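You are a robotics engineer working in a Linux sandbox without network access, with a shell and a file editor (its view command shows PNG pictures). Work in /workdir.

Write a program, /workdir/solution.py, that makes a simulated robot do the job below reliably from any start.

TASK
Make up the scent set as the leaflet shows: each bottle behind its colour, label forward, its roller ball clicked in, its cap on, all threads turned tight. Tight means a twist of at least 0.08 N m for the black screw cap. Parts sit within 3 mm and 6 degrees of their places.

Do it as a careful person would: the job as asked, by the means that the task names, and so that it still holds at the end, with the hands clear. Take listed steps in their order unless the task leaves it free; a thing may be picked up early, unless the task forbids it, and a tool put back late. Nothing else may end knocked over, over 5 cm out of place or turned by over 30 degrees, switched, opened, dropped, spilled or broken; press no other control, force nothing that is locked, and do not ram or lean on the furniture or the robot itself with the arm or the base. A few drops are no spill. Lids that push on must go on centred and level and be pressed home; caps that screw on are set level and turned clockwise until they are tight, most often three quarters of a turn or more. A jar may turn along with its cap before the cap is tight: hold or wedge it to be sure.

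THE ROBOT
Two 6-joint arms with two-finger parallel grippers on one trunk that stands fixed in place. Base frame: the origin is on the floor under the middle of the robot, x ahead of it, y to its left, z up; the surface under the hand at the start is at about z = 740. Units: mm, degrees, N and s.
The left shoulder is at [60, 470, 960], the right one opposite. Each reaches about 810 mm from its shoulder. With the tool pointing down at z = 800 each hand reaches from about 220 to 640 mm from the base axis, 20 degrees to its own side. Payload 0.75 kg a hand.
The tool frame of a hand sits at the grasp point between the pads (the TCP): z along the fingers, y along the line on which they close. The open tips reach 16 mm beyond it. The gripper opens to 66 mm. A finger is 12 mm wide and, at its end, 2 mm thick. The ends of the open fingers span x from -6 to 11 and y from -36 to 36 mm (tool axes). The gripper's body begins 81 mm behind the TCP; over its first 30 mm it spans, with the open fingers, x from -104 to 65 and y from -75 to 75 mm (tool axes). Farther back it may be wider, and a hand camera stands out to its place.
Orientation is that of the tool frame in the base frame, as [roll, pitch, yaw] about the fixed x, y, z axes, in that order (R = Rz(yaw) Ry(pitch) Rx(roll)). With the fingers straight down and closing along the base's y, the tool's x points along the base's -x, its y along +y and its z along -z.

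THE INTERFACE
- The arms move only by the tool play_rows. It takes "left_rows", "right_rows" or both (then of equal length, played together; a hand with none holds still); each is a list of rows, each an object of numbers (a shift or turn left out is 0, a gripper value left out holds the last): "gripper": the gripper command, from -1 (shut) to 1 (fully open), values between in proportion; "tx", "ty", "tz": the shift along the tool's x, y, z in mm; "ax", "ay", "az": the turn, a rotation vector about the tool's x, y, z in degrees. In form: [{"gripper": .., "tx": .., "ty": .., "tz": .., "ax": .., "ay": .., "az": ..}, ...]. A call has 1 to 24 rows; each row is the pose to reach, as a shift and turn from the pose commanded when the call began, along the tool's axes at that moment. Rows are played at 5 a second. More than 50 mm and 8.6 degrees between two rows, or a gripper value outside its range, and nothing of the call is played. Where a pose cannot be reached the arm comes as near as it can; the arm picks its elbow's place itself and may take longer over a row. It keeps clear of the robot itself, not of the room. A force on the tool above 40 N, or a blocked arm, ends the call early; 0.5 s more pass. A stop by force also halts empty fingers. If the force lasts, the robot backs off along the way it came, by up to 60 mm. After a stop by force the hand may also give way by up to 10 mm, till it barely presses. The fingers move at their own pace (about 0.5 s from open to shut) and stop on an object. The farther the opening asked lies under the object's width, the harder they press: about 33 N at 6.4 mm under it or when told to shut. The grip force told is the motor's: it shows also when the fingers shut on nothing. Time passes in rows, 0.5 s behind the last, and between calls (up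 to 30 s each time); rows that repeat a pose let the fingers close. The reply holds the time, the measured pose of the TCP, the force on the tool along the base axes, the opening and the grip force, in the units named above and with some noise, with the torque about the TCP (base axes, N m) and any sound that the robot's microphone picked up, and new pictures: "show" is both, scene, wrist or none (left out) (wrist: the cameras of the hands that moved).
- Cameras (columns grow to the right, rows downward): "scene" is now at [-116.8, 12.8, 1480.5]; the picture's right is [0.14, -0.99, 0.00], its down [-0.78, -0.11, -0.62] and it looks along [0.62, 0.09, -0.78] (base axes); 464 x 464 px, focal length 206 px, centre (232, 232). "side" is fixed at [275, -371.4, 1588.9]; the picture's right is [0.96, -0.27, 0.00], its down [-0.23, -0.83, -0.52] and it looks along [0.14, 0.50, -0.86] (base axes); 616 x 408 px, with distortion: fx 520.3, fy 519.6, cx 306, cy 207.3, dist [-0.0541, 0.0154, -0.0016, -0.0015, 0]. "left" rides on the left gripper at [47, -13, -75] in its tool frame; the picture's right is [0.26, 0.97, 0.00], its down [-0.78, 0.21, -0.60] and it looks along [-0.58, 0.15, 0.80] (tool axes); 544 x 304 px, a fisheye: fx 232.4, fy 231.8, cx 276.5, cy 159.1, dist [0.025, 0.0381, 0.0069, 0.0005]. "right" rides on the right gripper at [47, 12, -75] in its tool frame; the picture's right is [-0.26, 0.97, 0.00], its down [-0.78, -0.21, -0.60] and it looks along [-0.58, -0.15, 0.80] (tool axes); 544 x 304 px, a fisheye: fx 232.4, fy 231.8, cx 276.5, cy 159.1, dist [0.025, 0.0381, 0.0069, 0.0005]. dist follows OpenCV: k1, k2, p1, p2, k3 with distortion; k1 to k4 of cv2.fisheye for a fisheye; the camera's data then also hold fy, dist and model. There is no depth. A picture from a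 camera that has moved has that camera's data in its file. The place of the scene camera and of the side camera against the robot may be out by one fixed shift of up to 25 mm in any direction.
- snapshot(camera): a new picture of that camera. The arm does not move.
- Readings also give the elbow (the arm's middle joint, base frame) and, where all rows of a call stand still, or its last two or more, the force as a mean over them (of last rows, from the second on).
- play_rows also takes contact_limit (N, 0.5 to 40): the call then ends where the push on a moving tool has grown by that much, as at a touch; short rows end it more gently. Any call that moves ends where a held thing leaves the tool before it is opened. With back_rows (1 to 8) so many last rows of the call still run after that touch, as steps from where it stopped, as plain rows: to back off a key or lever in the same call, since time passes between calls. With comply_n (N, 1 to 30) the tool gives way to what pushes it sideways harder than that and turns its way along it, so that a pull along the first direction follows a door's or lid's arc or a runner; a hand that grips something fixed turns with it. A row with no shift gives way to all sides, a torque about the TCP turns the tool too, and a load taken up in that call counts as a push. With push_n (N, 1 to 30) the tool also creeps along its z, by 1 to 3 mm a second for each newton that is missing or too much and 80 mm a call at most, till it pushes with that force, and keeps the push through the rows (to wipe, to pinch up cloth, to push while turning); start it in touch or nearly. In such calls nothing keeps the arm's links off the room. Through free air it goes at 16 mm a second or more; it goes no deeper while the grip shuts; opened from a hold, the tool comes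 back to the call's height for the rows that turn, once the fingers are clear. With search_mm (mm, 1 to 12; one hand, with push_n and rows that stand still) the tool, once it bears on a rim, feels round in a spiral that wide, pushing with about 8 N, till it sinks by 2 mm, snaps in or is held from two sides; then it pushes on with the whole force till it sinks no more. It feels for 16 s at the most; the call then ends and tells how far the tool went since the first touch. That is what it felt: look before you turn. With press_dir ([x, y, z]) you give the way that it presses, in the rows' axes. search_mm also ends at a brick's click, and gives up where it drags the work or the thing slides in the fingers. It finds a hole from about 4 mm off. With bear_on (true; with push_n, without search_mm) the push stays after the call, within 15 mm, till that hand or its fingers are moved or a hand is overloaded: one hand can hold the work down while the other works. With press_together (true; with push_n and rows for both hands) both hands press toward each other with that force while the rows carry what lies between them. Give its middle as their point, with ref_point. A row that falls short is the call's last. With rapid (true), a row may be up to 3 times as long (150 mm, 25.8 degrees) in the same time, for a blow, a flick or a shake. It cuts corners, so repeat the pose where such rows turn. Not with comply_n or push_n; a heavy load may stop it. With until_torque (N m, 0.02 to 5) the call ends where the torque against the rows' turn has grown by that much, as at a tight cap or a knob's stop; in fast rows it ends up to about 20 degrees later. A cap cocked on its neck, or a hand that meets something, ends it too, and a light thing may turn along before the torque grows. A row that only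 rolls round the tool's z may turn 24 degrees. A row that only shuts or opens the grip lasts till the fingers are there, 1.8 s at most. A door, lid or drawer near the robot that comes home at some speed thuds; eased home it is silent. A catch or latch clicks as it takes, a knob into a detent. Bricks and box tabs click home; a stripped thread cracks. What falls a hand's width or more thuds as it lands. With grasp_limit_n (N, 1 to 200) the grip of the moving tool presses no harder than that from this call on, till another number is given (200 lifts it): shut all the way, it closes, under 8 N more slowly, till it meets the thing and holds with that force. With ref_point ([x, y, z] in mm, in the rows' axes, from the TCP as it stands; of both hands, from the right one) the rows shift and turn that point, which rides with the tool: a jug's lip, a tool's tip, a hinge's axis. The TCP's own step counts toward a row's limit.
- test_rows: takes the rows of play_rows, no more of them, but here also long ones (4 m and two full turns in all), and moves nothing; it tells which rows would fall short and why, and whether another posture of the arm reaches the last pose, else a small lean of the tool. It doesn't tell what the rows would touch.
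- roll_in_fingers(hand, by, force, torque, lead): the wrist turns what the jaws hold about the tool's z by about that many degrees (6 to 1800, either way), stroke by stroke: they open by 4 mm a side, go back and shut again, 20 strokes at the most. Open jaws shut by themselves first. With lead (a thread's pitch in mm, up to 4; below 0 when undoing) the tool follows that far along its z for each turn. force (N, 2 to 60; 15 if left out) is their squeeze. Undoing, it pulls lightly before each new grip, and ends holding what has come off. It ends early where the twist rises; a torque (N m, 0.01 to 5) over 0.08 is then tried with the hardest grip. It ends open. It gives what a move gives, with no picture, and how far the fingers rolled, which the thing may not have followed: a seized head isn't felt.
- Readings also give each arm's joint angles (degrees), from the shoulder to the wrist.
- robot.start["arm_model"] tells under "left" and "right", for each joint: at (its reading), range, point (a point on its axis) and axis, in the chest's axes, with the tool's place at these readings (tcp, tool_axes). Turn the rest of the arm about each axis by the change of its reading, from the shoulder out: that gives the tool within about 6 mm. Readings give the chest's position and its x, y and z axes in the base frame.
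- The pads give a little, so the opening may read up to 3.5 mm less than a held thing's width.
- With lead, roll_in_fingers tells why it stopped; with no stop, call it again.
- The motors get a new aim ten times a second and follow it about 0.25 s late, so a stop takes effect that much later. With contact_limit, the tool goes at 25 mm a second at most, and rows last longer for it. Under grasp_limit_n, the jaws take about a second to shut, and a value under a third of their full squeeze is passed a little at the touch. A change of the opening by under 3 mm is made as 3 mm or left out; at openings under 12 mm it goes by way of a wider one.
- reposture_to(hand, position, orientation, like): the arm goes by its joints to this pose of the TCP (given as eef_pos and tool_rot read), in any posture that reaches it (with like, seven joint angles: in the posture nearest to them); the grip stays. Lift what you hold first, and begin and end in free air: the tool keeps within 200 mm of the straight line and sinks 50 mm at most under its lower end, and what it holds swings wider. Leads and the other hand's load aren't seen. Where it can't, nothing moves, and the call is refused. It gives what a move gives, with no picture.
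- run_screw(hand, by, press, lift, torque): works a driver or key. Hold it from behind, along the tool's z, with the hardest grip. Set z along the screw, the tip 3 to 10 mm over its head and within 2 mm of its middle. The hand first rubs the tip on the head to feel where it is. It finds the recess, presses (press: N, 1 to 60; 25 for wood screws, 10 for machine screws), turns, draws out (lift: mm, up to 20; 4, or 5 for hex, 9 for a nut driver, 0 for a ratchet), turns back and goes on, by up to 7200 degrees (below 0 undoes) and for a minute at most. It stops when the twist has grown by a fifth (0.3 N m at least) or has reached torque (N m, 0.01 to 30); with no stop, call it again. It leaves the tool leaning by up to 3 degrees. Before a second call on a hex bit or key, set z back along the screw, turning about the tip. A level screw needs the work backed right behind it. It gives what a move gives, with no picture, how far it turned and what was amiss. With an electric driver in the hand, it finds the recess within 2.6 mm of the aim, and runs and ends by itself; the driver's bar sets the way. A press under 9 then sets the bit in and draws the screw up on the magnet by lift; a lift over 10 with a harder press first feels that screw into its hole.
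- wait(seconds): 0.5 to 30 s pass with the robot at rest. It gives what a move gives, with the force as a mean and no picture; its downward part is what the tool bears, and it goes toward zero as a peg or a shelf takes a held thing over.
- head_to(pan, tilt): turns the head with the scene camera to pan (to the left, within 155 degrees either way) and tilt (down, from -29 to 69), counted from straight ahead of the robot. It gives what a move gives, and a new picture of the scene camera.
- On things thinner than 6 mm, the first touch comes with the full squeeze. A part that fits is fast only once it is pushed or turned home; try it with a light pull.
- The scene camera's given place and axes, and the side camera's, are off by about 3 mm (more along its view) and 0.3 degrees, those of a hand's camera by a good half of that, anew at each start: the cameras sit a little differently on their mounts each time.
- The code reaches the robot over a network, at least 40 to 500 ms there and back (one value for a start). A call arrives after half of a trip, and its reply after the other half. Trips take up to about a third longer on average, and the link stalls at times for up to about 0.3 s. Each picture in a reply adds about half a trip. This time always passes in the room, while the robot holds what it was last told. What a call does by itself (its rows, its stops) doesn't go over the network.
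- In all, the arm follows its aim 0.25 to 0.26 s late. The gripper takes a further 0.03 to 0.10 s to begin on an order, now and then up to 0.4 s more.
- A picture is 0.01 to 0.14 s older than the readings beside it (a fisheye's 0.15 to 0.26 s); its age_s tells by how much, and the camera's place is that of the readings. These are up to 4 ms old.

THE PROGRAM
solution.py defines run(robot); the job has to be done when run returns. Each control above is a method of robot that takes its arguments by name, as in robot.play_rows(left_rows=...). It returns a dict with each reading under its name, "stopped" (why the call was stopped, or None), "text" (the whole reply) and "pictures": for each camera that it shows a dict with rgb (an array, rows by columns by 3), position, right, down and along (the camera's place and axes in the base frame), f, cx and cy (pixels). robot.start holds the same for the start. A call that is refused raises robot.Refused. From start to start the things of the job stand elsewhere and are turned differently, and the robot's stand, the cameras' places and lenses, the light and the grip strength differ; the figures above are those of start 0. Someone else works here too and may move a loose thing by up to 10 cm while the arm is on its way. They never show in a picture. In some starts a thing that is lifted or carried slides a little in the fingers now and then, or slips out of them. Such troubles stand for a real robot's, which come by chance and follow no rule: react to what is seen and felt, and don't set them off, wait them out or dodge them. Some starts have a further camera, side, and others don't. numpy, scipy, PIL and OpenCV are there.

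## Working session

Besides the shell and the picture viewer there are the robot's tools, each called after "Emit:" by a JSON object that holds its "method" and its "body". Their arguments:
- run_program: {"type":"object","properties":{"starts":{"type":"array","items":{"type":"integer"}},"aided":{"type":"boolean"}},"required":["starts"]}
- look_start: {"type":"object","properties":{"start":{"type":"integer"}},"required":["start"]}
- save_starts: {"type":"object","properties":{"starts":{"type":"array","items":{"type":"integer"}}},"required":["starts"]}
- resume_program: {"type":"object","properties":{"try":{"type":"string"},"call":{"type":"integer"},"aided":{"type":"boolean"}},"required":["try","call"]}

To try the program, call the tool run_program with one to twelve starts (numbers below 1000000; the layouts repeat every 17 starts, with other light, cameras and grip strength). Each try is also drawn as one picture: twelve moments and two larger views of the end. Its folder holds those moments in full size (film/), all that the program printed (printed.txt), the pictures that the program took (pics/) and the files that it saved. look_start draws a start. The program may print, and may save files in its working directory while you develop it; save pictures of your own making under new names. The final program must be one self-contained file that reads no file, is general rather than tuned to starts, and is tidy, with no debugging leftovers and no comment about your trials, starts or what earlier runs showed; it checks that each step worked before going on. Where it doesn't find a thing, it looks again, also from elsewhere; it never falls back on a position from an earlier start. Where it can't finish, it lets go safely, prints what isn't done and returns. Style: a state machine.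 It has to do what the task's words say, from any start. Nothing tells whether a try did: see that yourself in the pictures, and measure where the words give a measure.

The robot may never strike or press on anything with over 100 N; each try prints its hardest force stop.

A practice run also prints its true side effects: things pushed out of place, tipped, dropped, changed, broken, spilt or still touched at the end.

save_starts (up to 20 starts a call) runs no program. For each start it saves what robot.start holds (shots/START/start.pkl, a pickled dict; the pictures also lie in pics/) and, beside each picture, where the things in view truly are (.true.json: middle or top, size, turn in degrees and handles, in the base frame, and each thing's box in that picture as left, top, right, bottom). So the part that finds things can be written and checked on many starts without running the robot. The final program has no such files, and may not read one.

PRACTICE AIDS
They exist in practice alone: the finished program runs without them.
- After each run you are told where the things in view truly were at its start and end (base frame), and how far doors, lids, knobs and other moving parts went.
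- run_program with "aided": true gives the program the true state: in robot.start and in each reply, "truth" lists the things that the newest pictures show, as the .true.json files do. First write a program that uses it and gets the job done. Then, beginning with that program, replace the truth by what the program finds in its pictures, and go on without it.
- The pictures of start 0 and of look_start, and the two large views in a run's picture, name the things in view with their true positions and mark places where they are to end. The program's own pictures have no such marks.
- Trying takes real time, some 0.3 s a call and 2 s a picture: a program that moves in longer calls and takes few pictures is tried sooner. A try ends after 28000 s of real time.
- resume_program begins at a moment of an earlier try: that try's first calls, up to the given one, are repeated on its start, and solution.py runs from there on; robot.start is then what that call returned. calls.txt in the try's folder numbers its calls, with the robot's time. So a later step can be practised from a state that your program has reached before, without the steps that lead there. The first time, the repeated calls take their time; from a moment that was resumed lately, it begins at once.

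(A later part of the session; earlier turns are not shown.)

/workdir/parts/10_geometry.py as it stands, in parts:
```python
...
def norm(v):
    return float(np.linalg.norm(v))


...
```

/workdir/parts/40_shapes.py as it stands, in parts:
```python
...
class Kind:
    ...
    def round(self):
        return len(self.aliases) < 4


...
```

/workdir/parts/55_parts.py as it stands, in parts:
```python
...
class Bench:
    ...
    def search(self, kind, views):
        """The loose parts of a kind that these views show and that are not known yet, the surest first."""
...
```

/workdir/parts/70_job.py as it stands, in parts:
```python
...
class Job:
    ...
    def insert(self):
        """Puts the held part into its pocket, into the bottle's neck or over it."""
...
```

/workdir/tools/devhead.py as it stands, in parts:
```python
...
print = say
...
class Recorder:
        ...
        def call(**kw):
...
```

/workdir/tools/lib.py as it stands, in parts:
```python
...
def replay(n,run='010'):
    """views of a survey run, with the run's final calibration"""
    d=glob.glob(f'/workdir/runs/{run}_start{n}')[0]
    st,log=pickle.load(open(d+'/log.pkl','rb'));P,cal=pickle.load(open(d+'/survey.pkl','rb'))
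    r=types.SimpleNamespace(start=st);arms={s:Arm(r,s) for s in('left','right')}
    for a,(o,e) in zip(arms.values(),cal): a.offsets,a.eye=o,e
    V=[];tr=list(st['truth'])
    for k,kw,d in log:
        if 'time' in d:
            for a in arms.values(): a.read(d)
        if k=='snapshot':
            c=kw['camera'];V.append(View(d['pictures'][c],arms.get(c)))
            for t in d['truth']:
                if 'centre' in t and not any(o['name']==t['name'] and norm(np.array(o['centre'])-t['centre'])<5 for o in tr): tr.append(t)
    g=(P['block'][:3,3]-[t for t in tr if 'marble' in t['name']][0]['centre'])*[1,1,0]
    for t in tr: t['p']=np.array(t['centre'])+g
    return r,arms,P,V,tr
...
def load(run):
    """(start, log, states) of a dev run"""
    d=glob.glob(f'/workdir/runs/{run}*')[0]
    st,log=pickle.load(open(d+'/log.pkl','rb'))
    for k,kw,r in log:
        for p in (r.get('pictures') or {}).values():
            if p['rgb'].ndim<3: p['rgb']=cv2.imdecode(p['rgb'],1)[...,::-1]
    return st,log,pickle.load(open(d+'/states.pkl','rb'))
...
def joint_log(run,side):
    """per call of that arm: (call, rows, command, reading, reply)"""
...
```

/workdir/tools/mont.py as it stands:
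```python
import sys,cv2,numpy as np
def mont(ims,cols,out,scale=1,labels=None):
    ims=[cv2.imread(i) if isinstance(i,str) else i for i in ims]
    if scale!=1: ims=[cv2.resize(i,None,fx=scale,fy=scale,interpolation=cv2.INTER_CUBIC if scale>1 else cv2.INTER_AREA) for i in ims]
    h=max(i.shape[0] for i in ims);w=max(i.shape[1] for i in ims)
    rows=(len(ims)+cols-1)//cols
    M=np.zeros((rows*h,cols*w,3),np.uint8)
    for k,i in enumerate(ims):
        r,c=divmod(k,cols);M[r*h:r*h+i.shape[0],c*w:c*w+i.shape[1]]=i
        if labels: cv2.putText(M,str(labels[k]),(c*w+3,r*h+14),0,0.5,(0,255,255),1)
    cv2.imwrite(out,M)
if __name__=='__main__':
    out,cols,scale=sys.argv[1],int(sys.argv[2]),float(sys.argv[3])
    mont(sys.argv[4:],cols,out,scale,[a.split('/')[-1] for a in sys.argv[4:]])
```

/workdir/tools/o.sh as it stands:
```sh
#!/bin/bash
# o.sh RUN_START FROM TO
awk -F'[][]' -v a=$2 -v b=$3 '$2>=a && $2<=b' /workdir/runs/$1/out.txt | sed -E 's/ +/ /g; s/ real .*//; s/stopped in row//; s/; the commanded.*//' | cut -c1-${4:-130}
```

View /workdir/v/a.png

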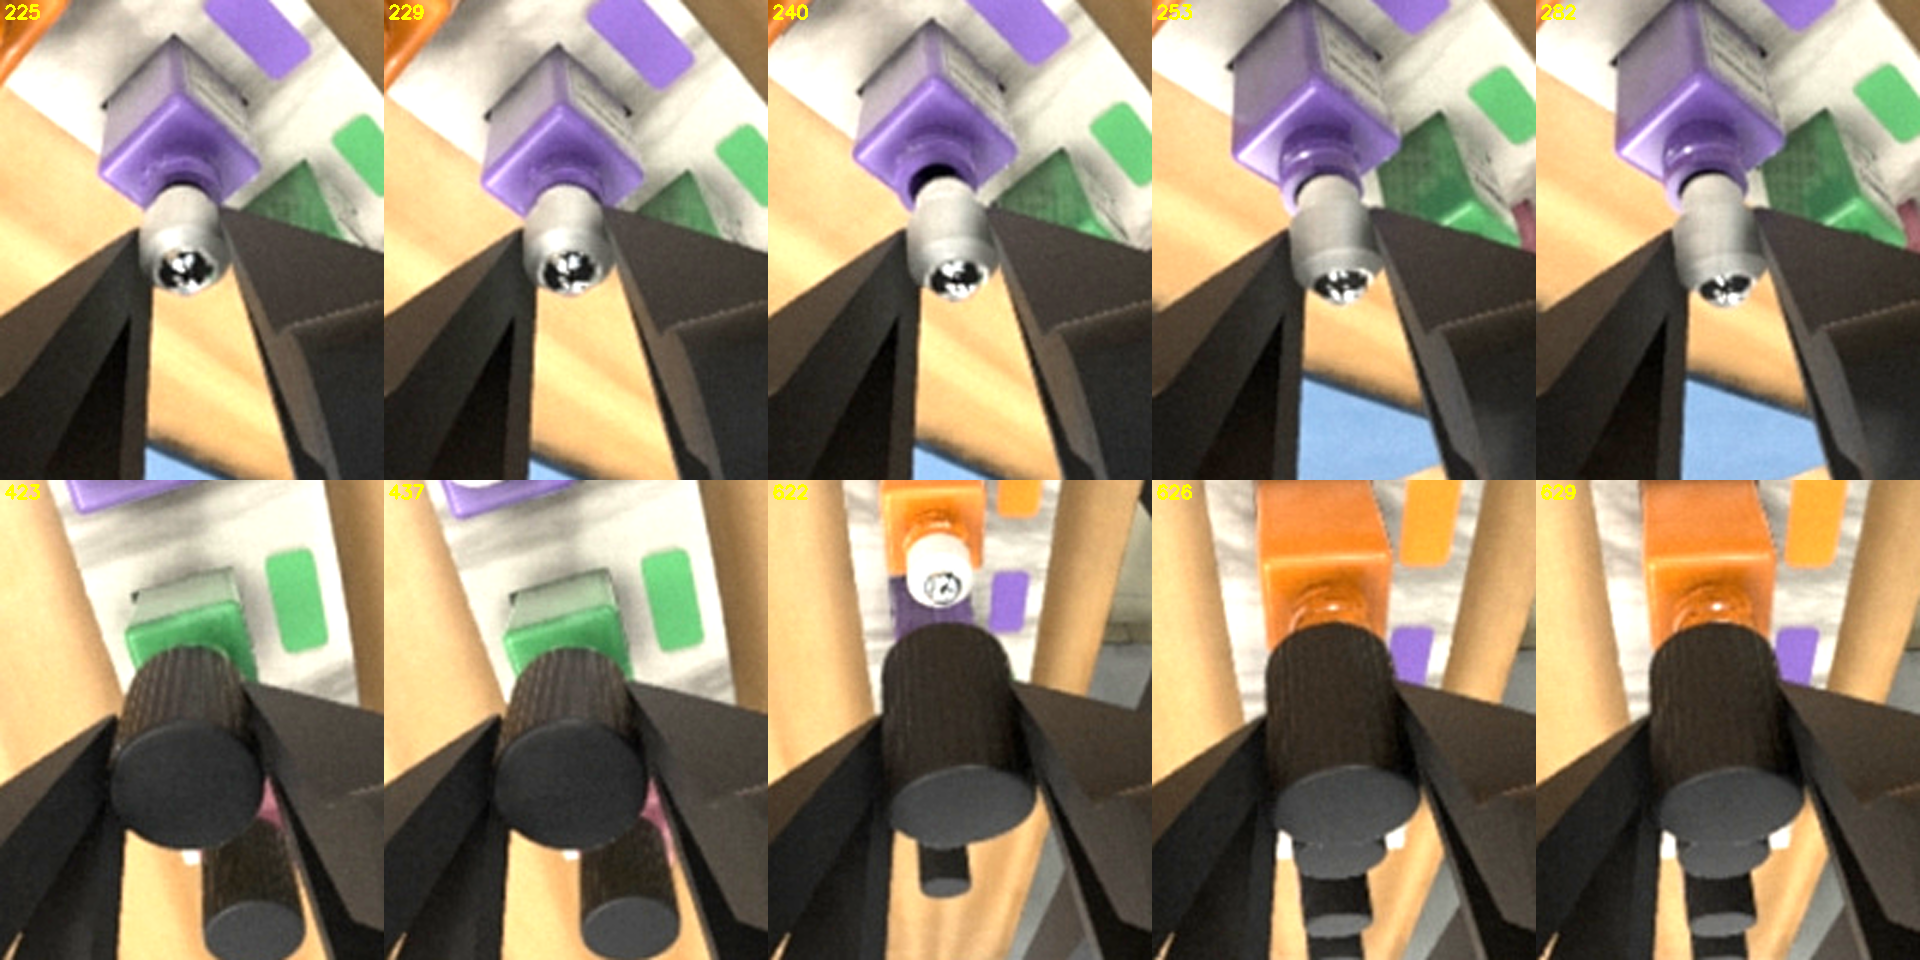

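```bash
cd /workdir && cat > tools/calls.py <<'E'
import sys; sys.path.insert(0,'/workdir/tools')
from lib import *
run,side,a,b=sys.argv[1],sys.argv[2],int(sys.argv[3]),int(sys.argv[4])
st,log,S=load(run)
for c,n,cq,rq,d in joint_log(run,side):
    if a<=c<=b:
        r=log[c-1][1][side+'_rows'][-1]
        print(c,n,'row',[round(r[k],1) for k in('tx','ty','tz','ax','ay','az')],'pos',d[side+'_eef_pos'],'F',d[side+'_wrist_force'],'w',d[side+'_width'],*(['q',rq.round(1),'lead',(cq-rq).round(2)] if len(sys.argv)>5 else []))
E
python3 tools/calls.py 026_start172 right 623 632 q
```

```text
623 4 row [14.2, -1.6, 35.1, -2.0, 0.8, 1.5] pos [288.9, -113.1, 876.2] F [-1.0, -1.7, 3.8] w 23.4 q [ 46.   15.6 111.   34.7  47.2 -77.5] lead [ 0.19  0.6  -0.01 -0.14 -0.05  0.64]
624 4 row [-9.8, -2.4, -13.6, 1.8, -1.3, -1.2] pos [289.2, -112.8, 881.1] F [4.3, 3.0, -5.7] w 23.4 q [ 46.   15.  110.9  34.6  47.5 -77.6] lead [ 0.25 -0.8  -0.2  -0.09 -0.5   0.61]
625 4 row [14.2, -0.3, 24.8, -0.7, 0.7, 0.4] pos [291.4, -110.1, 864.9] F [0.5, 0.9, 5.0] w 23.4 q [ 46.2  17.  111.7  36.2  44.4 -79.6] lead [ 0.09  0.59  0.3   0.21 -0.32 -0.26]
627 5 row [6.4, -0.2, 9.8, -1.2, 1.0, 0.9] pos [291.9, -108.6, 860.4] F [-6.3, -8.7, 14.4] w 23.4 q [ 46.1  18.  111.1  36.5  44.6 -79.7] lead [ 0.07  1.41  0.39 -0.42 -0.34  0.32]
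628 2 row [-10.4, -0.0, -19.6, 2.5, -1.4, -1.4] pos [291.5, -110.8, 865.1] F [9.7, 8.3, -4.8] w 23.4 q [ 46.2  16.7 112.   36.1  43.9 -79.7] lead [ 0.13 -0.87  0.22 -0.48 -0.09  0.6 ]
630 5 row [11.8, 1.4, 18.8, -2.2, 1.5, 1.2] pos [290.3, -110.5, 857.3] F [3.2, 3.0, -0.2] w 0.0 q [ 46.2  17.9 111.9  36.6  43.8 -80.4] lead [0. 0. 0. 0. 0. 0.]
631 2 row [-1.0, -0.9, -1.1, 0.2, -0.0, 0.1] pos [290.3, -110.4, 857.4] F [-1.1, 0.3, -1.6] w 0.0 q [ 46.3  17.9 111.9  36.5  43.8 -80.4] lead [ 0.01 -0.1  -0.14 -0.17 -0.03  0.29]
632 2 row [-0.1, -0.0, -0.0, 0.0, -0.0, -0.0] pos [290.6, -110.3, 857.4] F [4.8, 4.8, -2.1] w 14.0 q [ 46.3  17.9 111.9  36.5  43.7 -80.3] lead [ 0.01 -0.1  -0.16 -0.16  0.08  0.29]
```

View /workdir/runs/026_start172/film.png

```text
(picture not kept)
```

```bash
cd /workdir && cat > tools/dips.py <<'E'
import sys,glob,re
import numpy as np
for f in sorted(glob.glob(f'/workdir/runs/{sys.argv[1]}*/out.txt')):
    seqs=[]
    for l in open(f):
        m=re.match(r'\[\d+\] took .*?(bottle|roller|cap)',l)
        if m: seqs.append([m[1]])
        m=re.search(r'dipped \[(.*)\] (\S+) (\d+)',l)
        if m and seqs: seqs[-1].append([*map(float,m[1].split()),float(m[2]),int(m[3])])
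    s=f.split('/')[-2][9:];last=None
    for q in seqs:
        if len(q)<2: continue
        if q[0]!=last: s+=' |'+q[0][0].upper();last=q[0]
        s+=' %d/l%d'%(len(q)-1,q[1][4])+('(%.1f)'%q[1][2] if len(q)>2 else '')+(':%.1f'%q[-1][2] if q[0]!='bottle' else '')
    print(s)
E
python3 tools/dips.py 026
```

```text
170 |B 3/l24(-1.0) 1/l11 1/l0 1/l1 |R 1/l1:-3.5 1/l2:-6.9 2/l12(-0.5):-7.1 3/l23(-1.2):-6.4 |C 4/l1(-1.4):-4.6 1/l3:-2.9 3/l1(-0.8):-4.8 2/l25(0.8):-4.2
172 |B 1/l1 1/l11 1/l11 1/l23 |R 1/l10:-5.9 1/l10:-6.6 12/l11(-0.3):-0.3 1/l23:-6.8 1/l25:-6.6 |C 1/l11:-4.4 12/l1(0.5):0.0 1/l2:-4.5 2/l11(0.8):-4.4 1/l25:0.9
173 |B 1/l1 1/l1 1/l12 1/l25 |R 1/l11:-6.4 7/l10(0.0):-6.2 3/l24(0.1):-6.1 2/l25(-0.6):-5.8 |C 2/l13(0.6):-4.1 3/l15(-0.1):-4.8 3/l13(-0.3):-4.7 2/l26(0.2):-4.8
174 |B 1/l25 2/l1(0.7) 1/l1 1/l2 |R 1/l1:-7.5 1/l18:-9.0 1/l11:-7.3 2/l23(-2.5):-6.8 |C 2/l15(-0.3):-3.8 2/l26(0.3):-4.8 4/l1(-0.5):-4.8
176 |B 1/l25 1/l1 1/l1 1/l1 |R 1/l1:-7.3 2/l11(-2.2):-6.4 1/l23:-7.5 3/l22(-1.5):-6.0 |C 2/l13(-0.5):-4.3 3/l25(-0.0):-3.6 3/l1(-0.5):-4.8 1/l1:-5.0
177 |B 3/l1(1.6) 1/l1 1/l12 1/l26 |R 12/l10(-1.3):-0.9 1/l22:-6.3 2/l17(-2.5):-4.2 12/l35(-0.4):-0.2 1/l2:-6.4 1/l62:-3.4 |C 1/l12:-3.2 1/l11:-4.0 1/l24:-4.5
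179
180 |B 1/l2 1/l1 1/l12 1/l25 |R 1/l10:-6.9 1/l19:-7.2 2/l47(0.4):-6.1 2/l11(-1.1):-5.6 1/l13:-6.4 |C 1/l12:-4.4 3/l1(-0.9):-4.7 3/l12(-2.0):-4.6 1/l1:-5.0
181 |B 1/l12 1/l2 1/l0 1/l1 |R 1/l2:-7.0 2/l19(-3.1):-5.4 1/l1:-6.6 1/l12:-7.0 |C 1/l1:-5.4 1/l0:-4.7 1/l0:-5.4
183 |B 4/l24(-1.2) 1/l1 2/l1(-0.1) 1/l1 |R 1/l23:-4.9 1/l1:-7.8 |C 2/l2(-1.6):-5.0
184 |B 1/l2 1/l1 1/l12 2/l13(-2.1) |R 1/l10:-7.3 1/l12:-7.3 1/l13:-8.0 |C 6/l12(-0.3):-4.5 2/l1(-1.2):-5.1 3/l0(-1.0):-4.7
185 |B 1/l1 1/l1 1/l13 4/l24(-1.6) |R 3/l11(0.1):-6.4 1/l3:-5.1 3/l23(-0.2):-6.1 |C 1/l12:-4.4 1/l2:-3.6
```

```bash
cd /workdir && tools/o.sh 026_start174 204 223 | grep -v " block "; echo; tools/o.sh 026_start180 210 231| grep -v " block "; echo; tools/o.sh 026_start181 216 239| grep -v " block "; echo;  tools/o.sh 026_start183 192 208| grep -v " block "; echo; tools/o.sh 026_start185 225 242| grep -v " block "
```

```text
[204] stack roller ball 0.52 [ 0.21 -0.17 -0.44]
[204] == choose pink t=341
[204] == fetch green t=341
[206] see roller ball 0.85 [-3.28 -2.16 -0.1 0. 0. 0. ]
[209] took roller ball right 14.4 [ 3.34 -0.01 25.51] [ 3.81 -0. 26.2 ]
[210] == insert green t=350
[212] held 0.55 0.55 [ 0.64 -0.14 0.13 0.05 -0.36 -0.01]
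[212] stack green bottle 0.79 [ 0.32 -0.31 0. ]
[214] held 0.53 0.73 [ 2.25 0.94 8.67 -0.87 7.35 0.5 ]
[218] dipped [-0.88 -2.96 -9.04] 4.6 18
[221] == click_roller green t=365
[223] stack roller ball 0.06 [ 0.27 -0.02 -2.38]
[223] The roller ball is not where it was.
[223] == find green t=371

[212] dipped [-0.23 0.25 -7.24] 5.4 19
[214] == click_roller green t=309
[217] stack roller ball 0.48 [-0.75 1.62 -1.75]
[220] took 14.8 [ 0.74 0.08 26.2 ] [ 64.67 42.08 67.88 1.01 70.72 -160.19]
[221] press [ 0.02 0. -0.09] 5.9 
[222] press [ 0.97 -0.04 -0.22] 12.2 
[223] press [ 0.94 -0.54 -0.39] 18.7 
[224] press [ 1.04 -0.44 -0.49] 26.3 
[225] press [ 1.09 -0.38 -0.58] 33.0 
[226] STOPPED play_rows  2 (right hand): the force on the tool passed its limit at 40 N (the readings are from after the stop)
[226] Trouble in click_roller: the right arm fell short:  2 (right hand): the force on the tool passed its limit at 40 N (the read
[226] == recover green t=324
[228] HEARD thud
[229] == choose green t=328
[229] == click_roller green t=328
[231] stack roller ball 0.0 [0. 0. 0.]
[231] The roller ball is not where it was.
[231] == find green t=329

[216] held 0.39 0.39 [ 1.52 0.11 0.13 -0.07 0.52 0.02]
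[216] stack green bottle 0.97 [ 0.47 -0.86 0. ]
[218] held 0.4 0.75 [ -5.57 -0.17 0.43 0.07 -20.15 0.01]
[223] dipped [-0.12 0.31 -3.15] 8.9 19
[225] held 0.57 0.75 [ -4.98 -0.11 4.76 0.01 -10.37 -0.08]
[234] dipped [-0.49 -2.44 -5.39] 6.3 31
[237] HEARD thud, thud, thud
[237] == click_roller green t=346
[239] stack roller ball 0.15 [-0.1 -0.12 4.39]
[239] The roller ball is not where it was.
[239] == find green t=350

[192] see roller ball 0.9 [ 0.54 -0.04 0.01 0. 0. 0. ]
[196] took roller ball right 14.5 [ 1.6 0.04 27.92] [ 1. -0. 26.5]
[197] == insert pink t=348
[199] held 0.24 0.73 [ -5.06 -0.31 -0.3 0.1 -20.07 0.04]
[199] stack pink bottle 0.79 [ 0.32 -0.47 0. ]
[201] held 0.65 0.65 [-0.05 -0.32 0.03 0.12 -1.17 0.02]
[203] dipped [-0.28 -1.33 -4.91] 8.2 23
[206] == click_roller pink t=362
[208] stack roller ball 0.07 [ 0.45 -0.03 -4.09]
[208] The roller ball is not where it was.
[208] == find pink t=367

[226] dipped [-0.24 -0.61 -5.14] 6.3 3
[226] == click_roller green t=416
[227] press [ 0.1 0.3 -0.1] 8.0 
[228] press [ 0.32 0.55 -0.2 ] 14.3 
[229] press [ 0.93 1.07 -1.68] 19.5 
[230] press [ 0.99 2.03 -6.08] 11.8 
[231] press [ 1.01 0.53 -10.4 ] 23.2 
[232] press [ 1.63 1.16 -10.88] 30.8 
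[233] press [ 2.34 2.71 -10.56] 7.6 
[234] press [ 2.37 2.96 -10.65] 12.0 
[235] press [ 2.37 2.86 -10.75] 17.4 
[236] press [ 2.47 2.96 -10.75] 26.5 
[237] press [ 2.69 3.21 -10.85] 32.6 
[238] press [ 2.8 3.2 -10.95] 37.2 
[242] stack roller ball 0.0 [0. 0. 0.]
[242] The roller ball is not where it was.
[242] == find green t=438
```

```bash
cd /workdir && tools/o.sh 026_start180 200 212 | grep -v " block "; tools/o.sh 026_start185 212 226| grep -v " block "; cat > tools/pics.py <<'E'
# pics.py RUN_START call... [RUN_START call...] : crops of the hand pictures round the fingertips, with the truth nearby
import sys; sys.path.insert(0,'/workdir/tools')
from lib import *
ims=[];full=os.environ.get('FULL')
for c in sys.argv[1:]:
    if '_' in c: st,log,S=load(c);name=c[9:];continue
    c=int(c);k,kw,d=log[c-1];cam=kw['camera'];im=np.ascontiguousarray(d['pictures'][cam]['rgb'][...,::-1])
    im=np.clip(im*min(2.5,110/im.mean()),0,255).astype(np.uint8)
    im=im if full else cv2.resize(im[50:190,216:336],None,fx=2.6,fy=2.6,interpolation=cv2.INTER_CUBIC)
    cv2.putText(im,f'{name}:{c}',(4,18),0,.6,(0,0,255),2);ims.append(im)
    p=np.array([r for _,_,r in log[:c] if cam+'_eef_pos' in r][-1][cam+'_eef_pos']) if cam!='scene' else None
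    if p is not None and not os.environ.get('Q'): print(c,[(t['name'][:6],[int(x) for x in t['centre']],t.get('tilt')) for t in d.get('truth',[]) if 'centre' in t and 'marble' not in t['name'] and norm((t['centre']-p)[:2])<35])
n=3 if full else 6
while len(ims)>n and len(ims)%n: ims.append(ims[0]*0)
cv2.imwrite('/workdir/v/a.png',np.vstack([np.hstack(ims[i:i+n]) for i in range(0,len(ims),n)]))
E
python3 tools/pics.py 026_start174 212 214 026_start181 216 218 225 026_start183 199 201 026_start180 205 207 217 026_start185 220 222 2>&1 | tail -13
```

```text
[202] took roller ball right 14.4 [ 0.61 -0.05 27.35] [ 1. 0. 26.5]
[203] == insert green t=295
[205] held 0.35 0.35 [ 0.98 0.01 0.15 -0. 0.02 -0. ]
[205] stack green bottle 0.94 [-0.86 -0.03 0. ]
[207] held 0.53 0.82 [ -6.72 -0.44 4.76 0.3 -18.78 0.05]
[212] dipped [-0.23 0.25 -7.24] 5.4 19
[215] took roller ball right 14.3 [ 4.67 0.02 26.78] [ 3.81 0. 26.2 ]
[216] == insert green t=399
[218] held 0.62 0.91 [ -3.01 -0.09 5.63 -0. -14.7 -0. ]
[218] stack green bottle 0.8 [-0.9 -1.08 -0. ]
[220] held 0.67 0.67 [-0.36 -0.27 -0.07 0.19 -0.19 -0.05]
[226] dipped [-0.24 -0.61 -5.14] 6.3 3
[226] == click_roller green t=416
218 [('green ', [248, -46, 788], 0), ('roller', [252, -43, 843], 2)]
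225 [('green ', [248, -46, 787], 0), ('roller', [251, -44, 839], 19)]
199 [('pink s', [247, -108, 788], 0), ('roller', [247, -108, 873], 2)]
201 [('pink s', [247, -108, 788], 0), ('roller', [249, -107, 845], 19)]
205 [('green ', [283, 8, 788], 0), ('roller', [283, 9, 869], 0)]
207 [('green ', [283, 8, 788], 0), ('roller', [285, 9, 842], 1)]
217 [('green ', [283, 8, 787], 0), ('roller', [284, 12, 832], 32)]
220 [('green ', [272, 6, 788], 0), ('roller', [273, 8, 847], 14)]
Traceback (most recent call last):
  File "/workdir/tools/pics.py", line 7, in <module>
    c=int(c);k,kw,d=log[c-1];cam=kw['camera'];im=np.ascontiguousarray(d['pictures'][cam]['rgb'][...,::-1])
                                 ~~^^^^^^^^^^
KeyError: 'camera'
```

```bash
cd /workdir && wc -l parts/*.py && cat parts/10_geometry.py parts/20_arm.py
```

```text
   108 parts/10_geometry.py
   255 parts/20_arm.py
   213 parts/30_vision.py
   198 parts/40_shapes.py
   133 parts/50_survey.py
   208 parts/55_parts.py
   248 parts/60_plan.py
   235 parts/65_hand.py
   459 parts/70_job.py
  2057 total
import copy
import itertools
import re
from collections import Counter, namedtuple
from dataclasses import dataclass

import cv2
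import numpy as np
from scipy.linalg import block_diag
from scipy.spatial.transform import Rotation

# ---------------------------------------------------------------- geometry (mm and degrees)

X, Y, Z = np.eye(3)
RAD = np.pi / 180


def unit(v):
    v = np.asarray(v, float)
    return v / np.maximum(np.linalg.norm(v, axis=-1, keepdims=True), 1e-9)


def norm(v):
    return float(np.linalg.norm(v))


def wrap(angle):
    return (angle + 180) % 360 - 180


def rot(vector):
    """The rotation matrix of a rotation vector."""
    return cv2.Rodrigues(np.asarray(vector, float) * RAD)[0]


def turn_of(R):
    """The rotation vector of a rotation matrix."""
    return Rotation.from_matrix(R[:3, :3]).as_rotvec(degrees=True)


def angle_between(a, b):
    return float(np.degrees(np.arccos(np.clip(unit(a) @ unit(b), -1, 1))))


def heading_of(v):
    return float(np.degrees(np.arctan2(v[1], v[0])))


def direction(heading):
    return np.array([np.cos(heading * RAD), np.sin(heading * RAD), 0])


def pose(p=(0, 0, 0), R=np.eye(3)):
    T = np.eye(4)
    T[:3, :3], T[:3, 3] = R[:3, :3], p
    return T


def inverse(T):
    return pose(-T[:3, :3].T @ T[:3, 3], T[:3, :3].T)


def apply(T, points):
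    return np.asarray(points, float) @ T[:3, :3].T + T[:3, 3]


def shifted(T, shift):
    return pose(T[:3, 3] + shift, T)


def spun(T, angle):
    """T turned about its own z."""
    return T @ pose(R=rot(Z * angle))


def backed(T, distance):
    """T drawn back along its own z."""
    return T @ pose(-Z * distance)


def nudged(T, twist):
    """T shifted by twist[:3] and turned about its own origin by twist[3:], along the outer axes."""
    return pose(T[:3, 3] + twist[:3], rot(twist[3:]) @ T[:3, :3])


def twist_between(A, B):
    """The twist that nudges A into B."""
    return np.r_[B[:3, 3] - A[:3, 3], turn_of(B[:3, :3] @ A[:3, :3].T)]


def upright(p, yaw=0.0):
    return pose(p, rot(Z * yaw))


def tool_down(p, heading, lean=0.0):
    """A tool pose whose camera faces the heading; lean swings the fingers forward from straight down."""
    return pose(p, rot(Z * heading) @ rot(-Y * lean) @ np.diag([-1.0, 1, -1]))


def ramp(value, low, high):
    """0 at low, 1 at high, in proportion between them."""
    return np.clip((value - low) / (high - low), 0, 1)


class Trouble(Exception):
    """A step did not work out."""


# ---------------------------------------------------------------- the arms

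class Arm:
    """One arm. Its joints are springs with dry friction, so the command is led ahead of each joint's aim.

    Poses and joint angles are true ones: the readings plus the offsets that the Survey finds.
    """

    JOINTS = [0, 1, 3, 4, 5, 6]
    STIFFNESS = np.array([65, 240, 230, 15, 40, 10]) * RAD  # N m per degree
    FRICTION = np.array([0.12, 0.9, 0.28, 0.18, 0.25, 0.15])  # how far a sliding joint trails its command, in degrees
    SCATTER = np.array([0.08, 0.22, 0.3, 0.14, 0.2, 0.18])  # of where it comes to rest
    LIMITS = np.array([[-100, 120], [-60, 67], [33, 165], [-120, 120], [20, 120], [-170, 170]])
    FULL_OPENING = 66.0

    def __init__(self, robot, side):
        self.robot, self.side = robot, side
        self.sign = 1 if side == "left" else -1
        start = robot.start
        model = start["arm_model"][side]
        chest = pose(start["chest position"], np.array(start["chest axes"]).T)
        self._zero = np.array(model["at"])[self.JOINTS]
        self._points = apply(chest, np.array(model["point"])[self.JOINTS])
        self._axes = unit(np.array(model["axis"])[self.JOINTS] @ chest[:3, :3].T)
        self._tool = chest @ pose(model["tcp"], Rotation.from_matrix(np.array(model["tool_axes"]).T).as_matrix())
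        self.shoulder = self._points[1]
        self.clockwise = np.eye(6)[5] * np.sign(self._axes[5] @ self._tool[:3, 2])  # a degree of roll, seen from the wrist
        self._points[5], self._axes[5] = self._tool[:3, 3], self._tool[:3, 2] * self.clockwise[5]
        self.offsets, self.sounds = np.zeros(6), ""
        self.read(start)
        self.mount = inverse(self._read_pose) @ camera_pose(start["pictures"][side])
        self.eye = self.mount.copy()
        self.balance = white_balance(start["pictures"][side])
        self.command = self.reading.copy()
        self.sag, self.friction = np.zeros(6), self.FRICTION.copy()  # a joint rests at its command - sag -+ friction
        self._doubt = np.array([np.diag([1.0, (0.25 * friction) ** 2]) for friction in self.FRICTION])
        self.opening = self.FULL_OPENING

    # kinematics

    def chain(self, q):
        """The tool pose at these joint angles, with each joint's point and axis."""
        R, p = np.eye(3), np.zeros(3)
        points, axes = np.empty((6, 3)), np.empty((6, 3))
        for i, (point, axis) in enumerate(zip(self._points, self._axes)):
            points[i], axes[i] = R @ point + p, R @ axis
            R = R @ rot(axis * (q[i] - self._zero[i]))
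            p = points[i] - R @ point
        return pose(p, R) @ self._tool, points, axes

    def forward(self, q):
        return self.chain(q)[0]

    def jacobian(self, q, at=None):
        """The twist of the tool, about the TCP or the point given, for one degree of each joint."""
        T, points, axes = self.chain(q)
        return np.r_[np.cross(axes, (T[:3, 3] if at is None else at) - points).T * RAD, axes.T]

    def refine(self, T, q):
        """The joint angles near q that give the pose T, or None."""
        q = np.array(q, float)
        for _ in range(25):
            now, points, axes = self.chain(q)
            error = twist_between(now, T)
            if norm(error) < 0.01:
                return q
            J = np.r_[np.cross(axes, now[:3, 3] - points).T * RAD, axes.T]
            step = np.linalg.solve(J.T @ J + 1e-3 * np.eye(6), J.T @ error)
            q += step * min(1, 20 / max(np.abs(step).max(), 1e-9))
        return None

    def solve(self, T):
        """The elbow-up joint angles for T, well inside the joints' ranges, or None."""
        wrist = T[:3, 3] - T[:3, 2] * norm(self._tool[:3, 3] - self._points[4]) - self.shoulder
        upper, fore = norm(self._points[2] - self._points[1]), norm(self._points[4] - self._points[2])
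        span = norm(wrist)
        if not 120 < span < upper + fore - 8:
            return None
        crook = np.degrees(np.arccos(300 / upper))
        bend = np.degrees(np.arccos((span ** 2 - upper ** 2 - fore ** 2) / (2 * upper * fore)))
        rise = np.degrees(np.arccos((span ** 2 + upper ** 2 - fore ** 2) / (2 * span * upper)))
        q = np.array([-self.sign * heading_of(wrist), angle_between(wrist, Z) - rise - crook, bend + crook, 0, 0, 0])
        _, _, axes = self.chain(q)
        along, across = -self.sign * axes[3], axes[4]
        q[3] = self.sign * np.degrees(np.arctan2(-T[:3, 2] @ across, T[:3, 2] @ np.cross(across, along)))
        q[4] = angle_between(along, T[:3, 2])
        now, _, axes = self.chain(q)
        q[5] = wrap(turn_of(T[:3, :3] @ now[:3, :3].T) @ axes[5])
        return self.within_range(self.refine(T, q))

    def within_range(self, q, slack=0.0):
        """These joint angles, or None if one of them is out of its range by more than the slack."""
        fits = q is not None and np.all((q > self.LIMITS[:, 0] - slack) & (q < self.LIMITS[:, 1] + slack))
        return q if fits else None

    # readings

    def read(self, reply):
        key = self.side + "_"
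        turn = Rotation.from_euler("xyz", reply[key + "tool_rot"], degrees=True).as_matrix()
        self._read_pose = pose(reply[key + "eef_pos"], turn)
        self.reading = self.joints_for(self._read_pose, np.array(reply[key + "joint angles"])[self.JOINTS])
        self.width = reply[key + "width"]
        self.push = reply[key + "wrist_force"][2]  # how hard the tool presses down
        self.twist = float(-turn[:, 2] @ reply[key + "wrist_torque"])  # how hard it turns clockwise
        self.sounds += str(reply.get("heard") or "")

    def joints_for(self, read_pose, near):
        q = self.refine(read_pose, near)
        return np.array(near, float) if q is None else q

    @property
    def q(self):
        return self.reading + self.offsets

    @property
    def T(self):
        return self.forward(self.q)

    @property
    def p(self):
        return self.T[:3, 3]

    def bias_for(self, force, at, torque=(0, 0, 0)):
        """How far the command has to lead the joints for the tool to exert this force at a point, and this torque."""
        return self.jacobian(self.q, at).T @ np.r_[np.asarray(force) / RAD / 1000, torque] / self.STIFFNESS

    # motion

    def play(self, commands, opening=None, **options):
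        """Sends joint commands as rows. Tells whether all were played, which only a stop that was asked for may prevent."""
        if opening is not None:
            self.opening = float(np.clip(opening, 0, self.FULL_OPENING))
        for first in range(0, len(commands), 24):
            part = commands[first:first + 24]
            back = inverse(self.forward(self.command))
            rows = []
            for command in part:
                step = back @ self.forward(command)
                values = np.r_[step[:3, 3], turn_of(step)].round(4).tolist()
                rows.append(dict(zip(("tx", "ty", "tz", "ax", "ay", "az"), values)))
                if opening is not None:
                    rows[-1]["gripper"] = 2 * self.opening / self.FULL_OPENING - 1
            reply = self.robot.play_rows(**{self.side + "_rows": rows}, **options)
            self.read(reply)
            self.command = np.array(part[-1])
            if reply["stopped"] or "out of reach" in reply["text"]:
                self.command = self.reading.copy()
                if "until_torque" in options and not re.search("force on the tool|left the tool|None", str(reply["stopped"])):
                    return False
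                raise Trouble(f"the {self.side} arm fell short: {reply['stopped'] or 'out of reach'}")
        return True

    def follow(self, path, opening=None, bias=0.0, learn=True):
        """Takes the joints along a path of joint angles, leading each by its friction and by a bias."""
        start = at = self.q
        way, commands = np.zeros(6), []
        for q in np.array(path):
            moving = np.abs(q - at) > 0.02
            way, at = np.where(moving, np.sign(q - at), way), np.where(moving, q, at)
            commands.append(at - self.offsets + self.sag + way * self.friction + bias)
        commands = self._in_short_rows(commands)
        self.play(commands + commands[-1:], opening)
        if learn:
            self._learn_friction(way, norm(self.q - start))

    def shift_command(self, change, pace=8.0, **options):
        """Changes the joints' commands by so many degrees a row, whatever strain they are under. Tells whether it got there."""
        count = int(np.abs(change).max() / pace) + 1
        commands = list(np.linspace(self.command, self.command + change, count + 1)[1:])
        return self.play(commands + commands[-1:], **options)

    def _in_short_rows(self, commands):
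        rows, last = [], self.command
        for command in commands:
            step = twist_between(self.forward(last), self.forward(command))
            count = int(max(norm(step[:3]) / 47, norm(step[3:]) / 8.2, abs(command[5] - last[5]) / 8.2)) + 1
            rows += [last + (command - last) * (i + 1) / count for i in range(count)]
            last = command
        return rows

    def _learn_friction(self, way, travelled):
        """A Kalman step on each joint's sag and friction, which change with the posture."""
        for joint, doubt in enumerate(self._doubt):
            doubt += np.diag([1.0, 0.2 * self.FRICTION[joint]]) ** 2 * (0.015 * travelled + 0.15 * self.SCATTER[joint]) ** 2
            row = np.array([1.0, way[joint]])
            noise = self.SCATTER[joint] + (way[joint] == 0) * 3 * self.FRICTION[joint]
            gain = doubt @ row / (row @ doubt @ row + noise ** 2)
            surprise = self.command[joint] - self.reading[joint] - self.sag[joint] - way[joint] * self.friction[joint]
            self.sag[joint] += gain[0] * surprise
            self.friction[joint] += gain[1] * surprise
            doubt -= np.outer(gain, row @ doubt)

    def line(self, goal, step=40.0, start=None):
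        """The joint path of a straight move."""
        q = self.q if start is None else start
        T = self.forward(q)
        twist = twist_between(T, goal)
        count = int(max(norm(twist[:3]) / step, norm(twist[3:]) / 7.5)) + 1
        path = []
        for i in range(count):
            q = self.within_range(self.refine(nudged(T, twist * (i + 1) / count), q), slack=9)
            if q is None:
                raise Trouble(f"the {self.side} arm cannot make a straight move")
            path.append(q)
        return path

    def sweep(self, start, end, step=42.0):
        """The joint path from one posture to another that sags nowhere below its lower end."""
        fine = np.linspace(start, end, 61)
        poses = [self.forward(q) for q in fine]
        path, last, floor = [], poses[0], min(poses[0][2, 3], poses[-1][2, 3])
        for q, T, after in zip(fine[1:], poses[1:], poses[2:] + [None]):
            ahead = None if after is None else twist_between(last, after)
            if ahead is None or norm(ahead[:3]) > step or norm(ahead[3:]) > 7.8:
                raised = self.refine(shifted(T, Z * (floor - T[2, 3])), q) if T[2, 3] < floor - 1 else None
                path.append(q if raised is None else raised)
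                last = T
        return path

    def settle(self, goal, point, within, height, tries=8):
        """Brings a point of the tool to where the goal pose puts it, moving as few joints as will do.

        A joint sticks and then jumps, so a small change is made with a run-up, and as often as it takes to come out right.
        """
        scale = np.array([within, within, height, 1.8, 1.8, 1.5])
        weight = np.array([4, 4, 1, 1, 1, 1])
        aim = apply(goal, point)
        for attempt in range(tries + 1):
            q, now = self.q, apply(self.T, point)
            error = np.r_[aim - now, twist_between(self.T, goal)[3:]] / scale
            if max(norm(error[:2]), abs(error[2]), norm(error[3:5]), abs(error[5])) < 1:
                return True
            J = self.jacobian(q, now) / scale[:, None]
            for joints in ([4], [0], [0, 4], [0, 1, 4], [0, 1, 2, 4], [0, 1, 2, 3, 4, 5]):
                change = np.zeros(6)
                change[joints] = np.linalg.lstsq(J[:, joints] * weight[:, None], error * weight, rcond=None)[0]
                left = error - J @ change
                if norm(left[:2]) < 0.5 and np.abs(left).max() < 0.8:
                    break
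            change *= np.abs(change) > 0.4 * self.SCATTER
            run_up = np.where(np.abs(change) < 1.5 * self.SCATTER, np.sign(change) * 2 * self.SCATTER, 0)
            if attempt < tries:
                self.follow([q - run_up] * 2 + [q + change] if run_up.any() else [q + change])
        return False

    def dipped(self, q, depth):
        """The posture that lies this much lower by the shoulder alone, which leaves the other joints undisturbed."""
        return q - np.eye(6)[1] * depth / self.jacobian(q)[2, 1]

    def rest(self, opening=None):
        """Takes the strain out of the joints where they stand, and moves the fingers."""
        self.follow([self.q], opening, learn=False)
```

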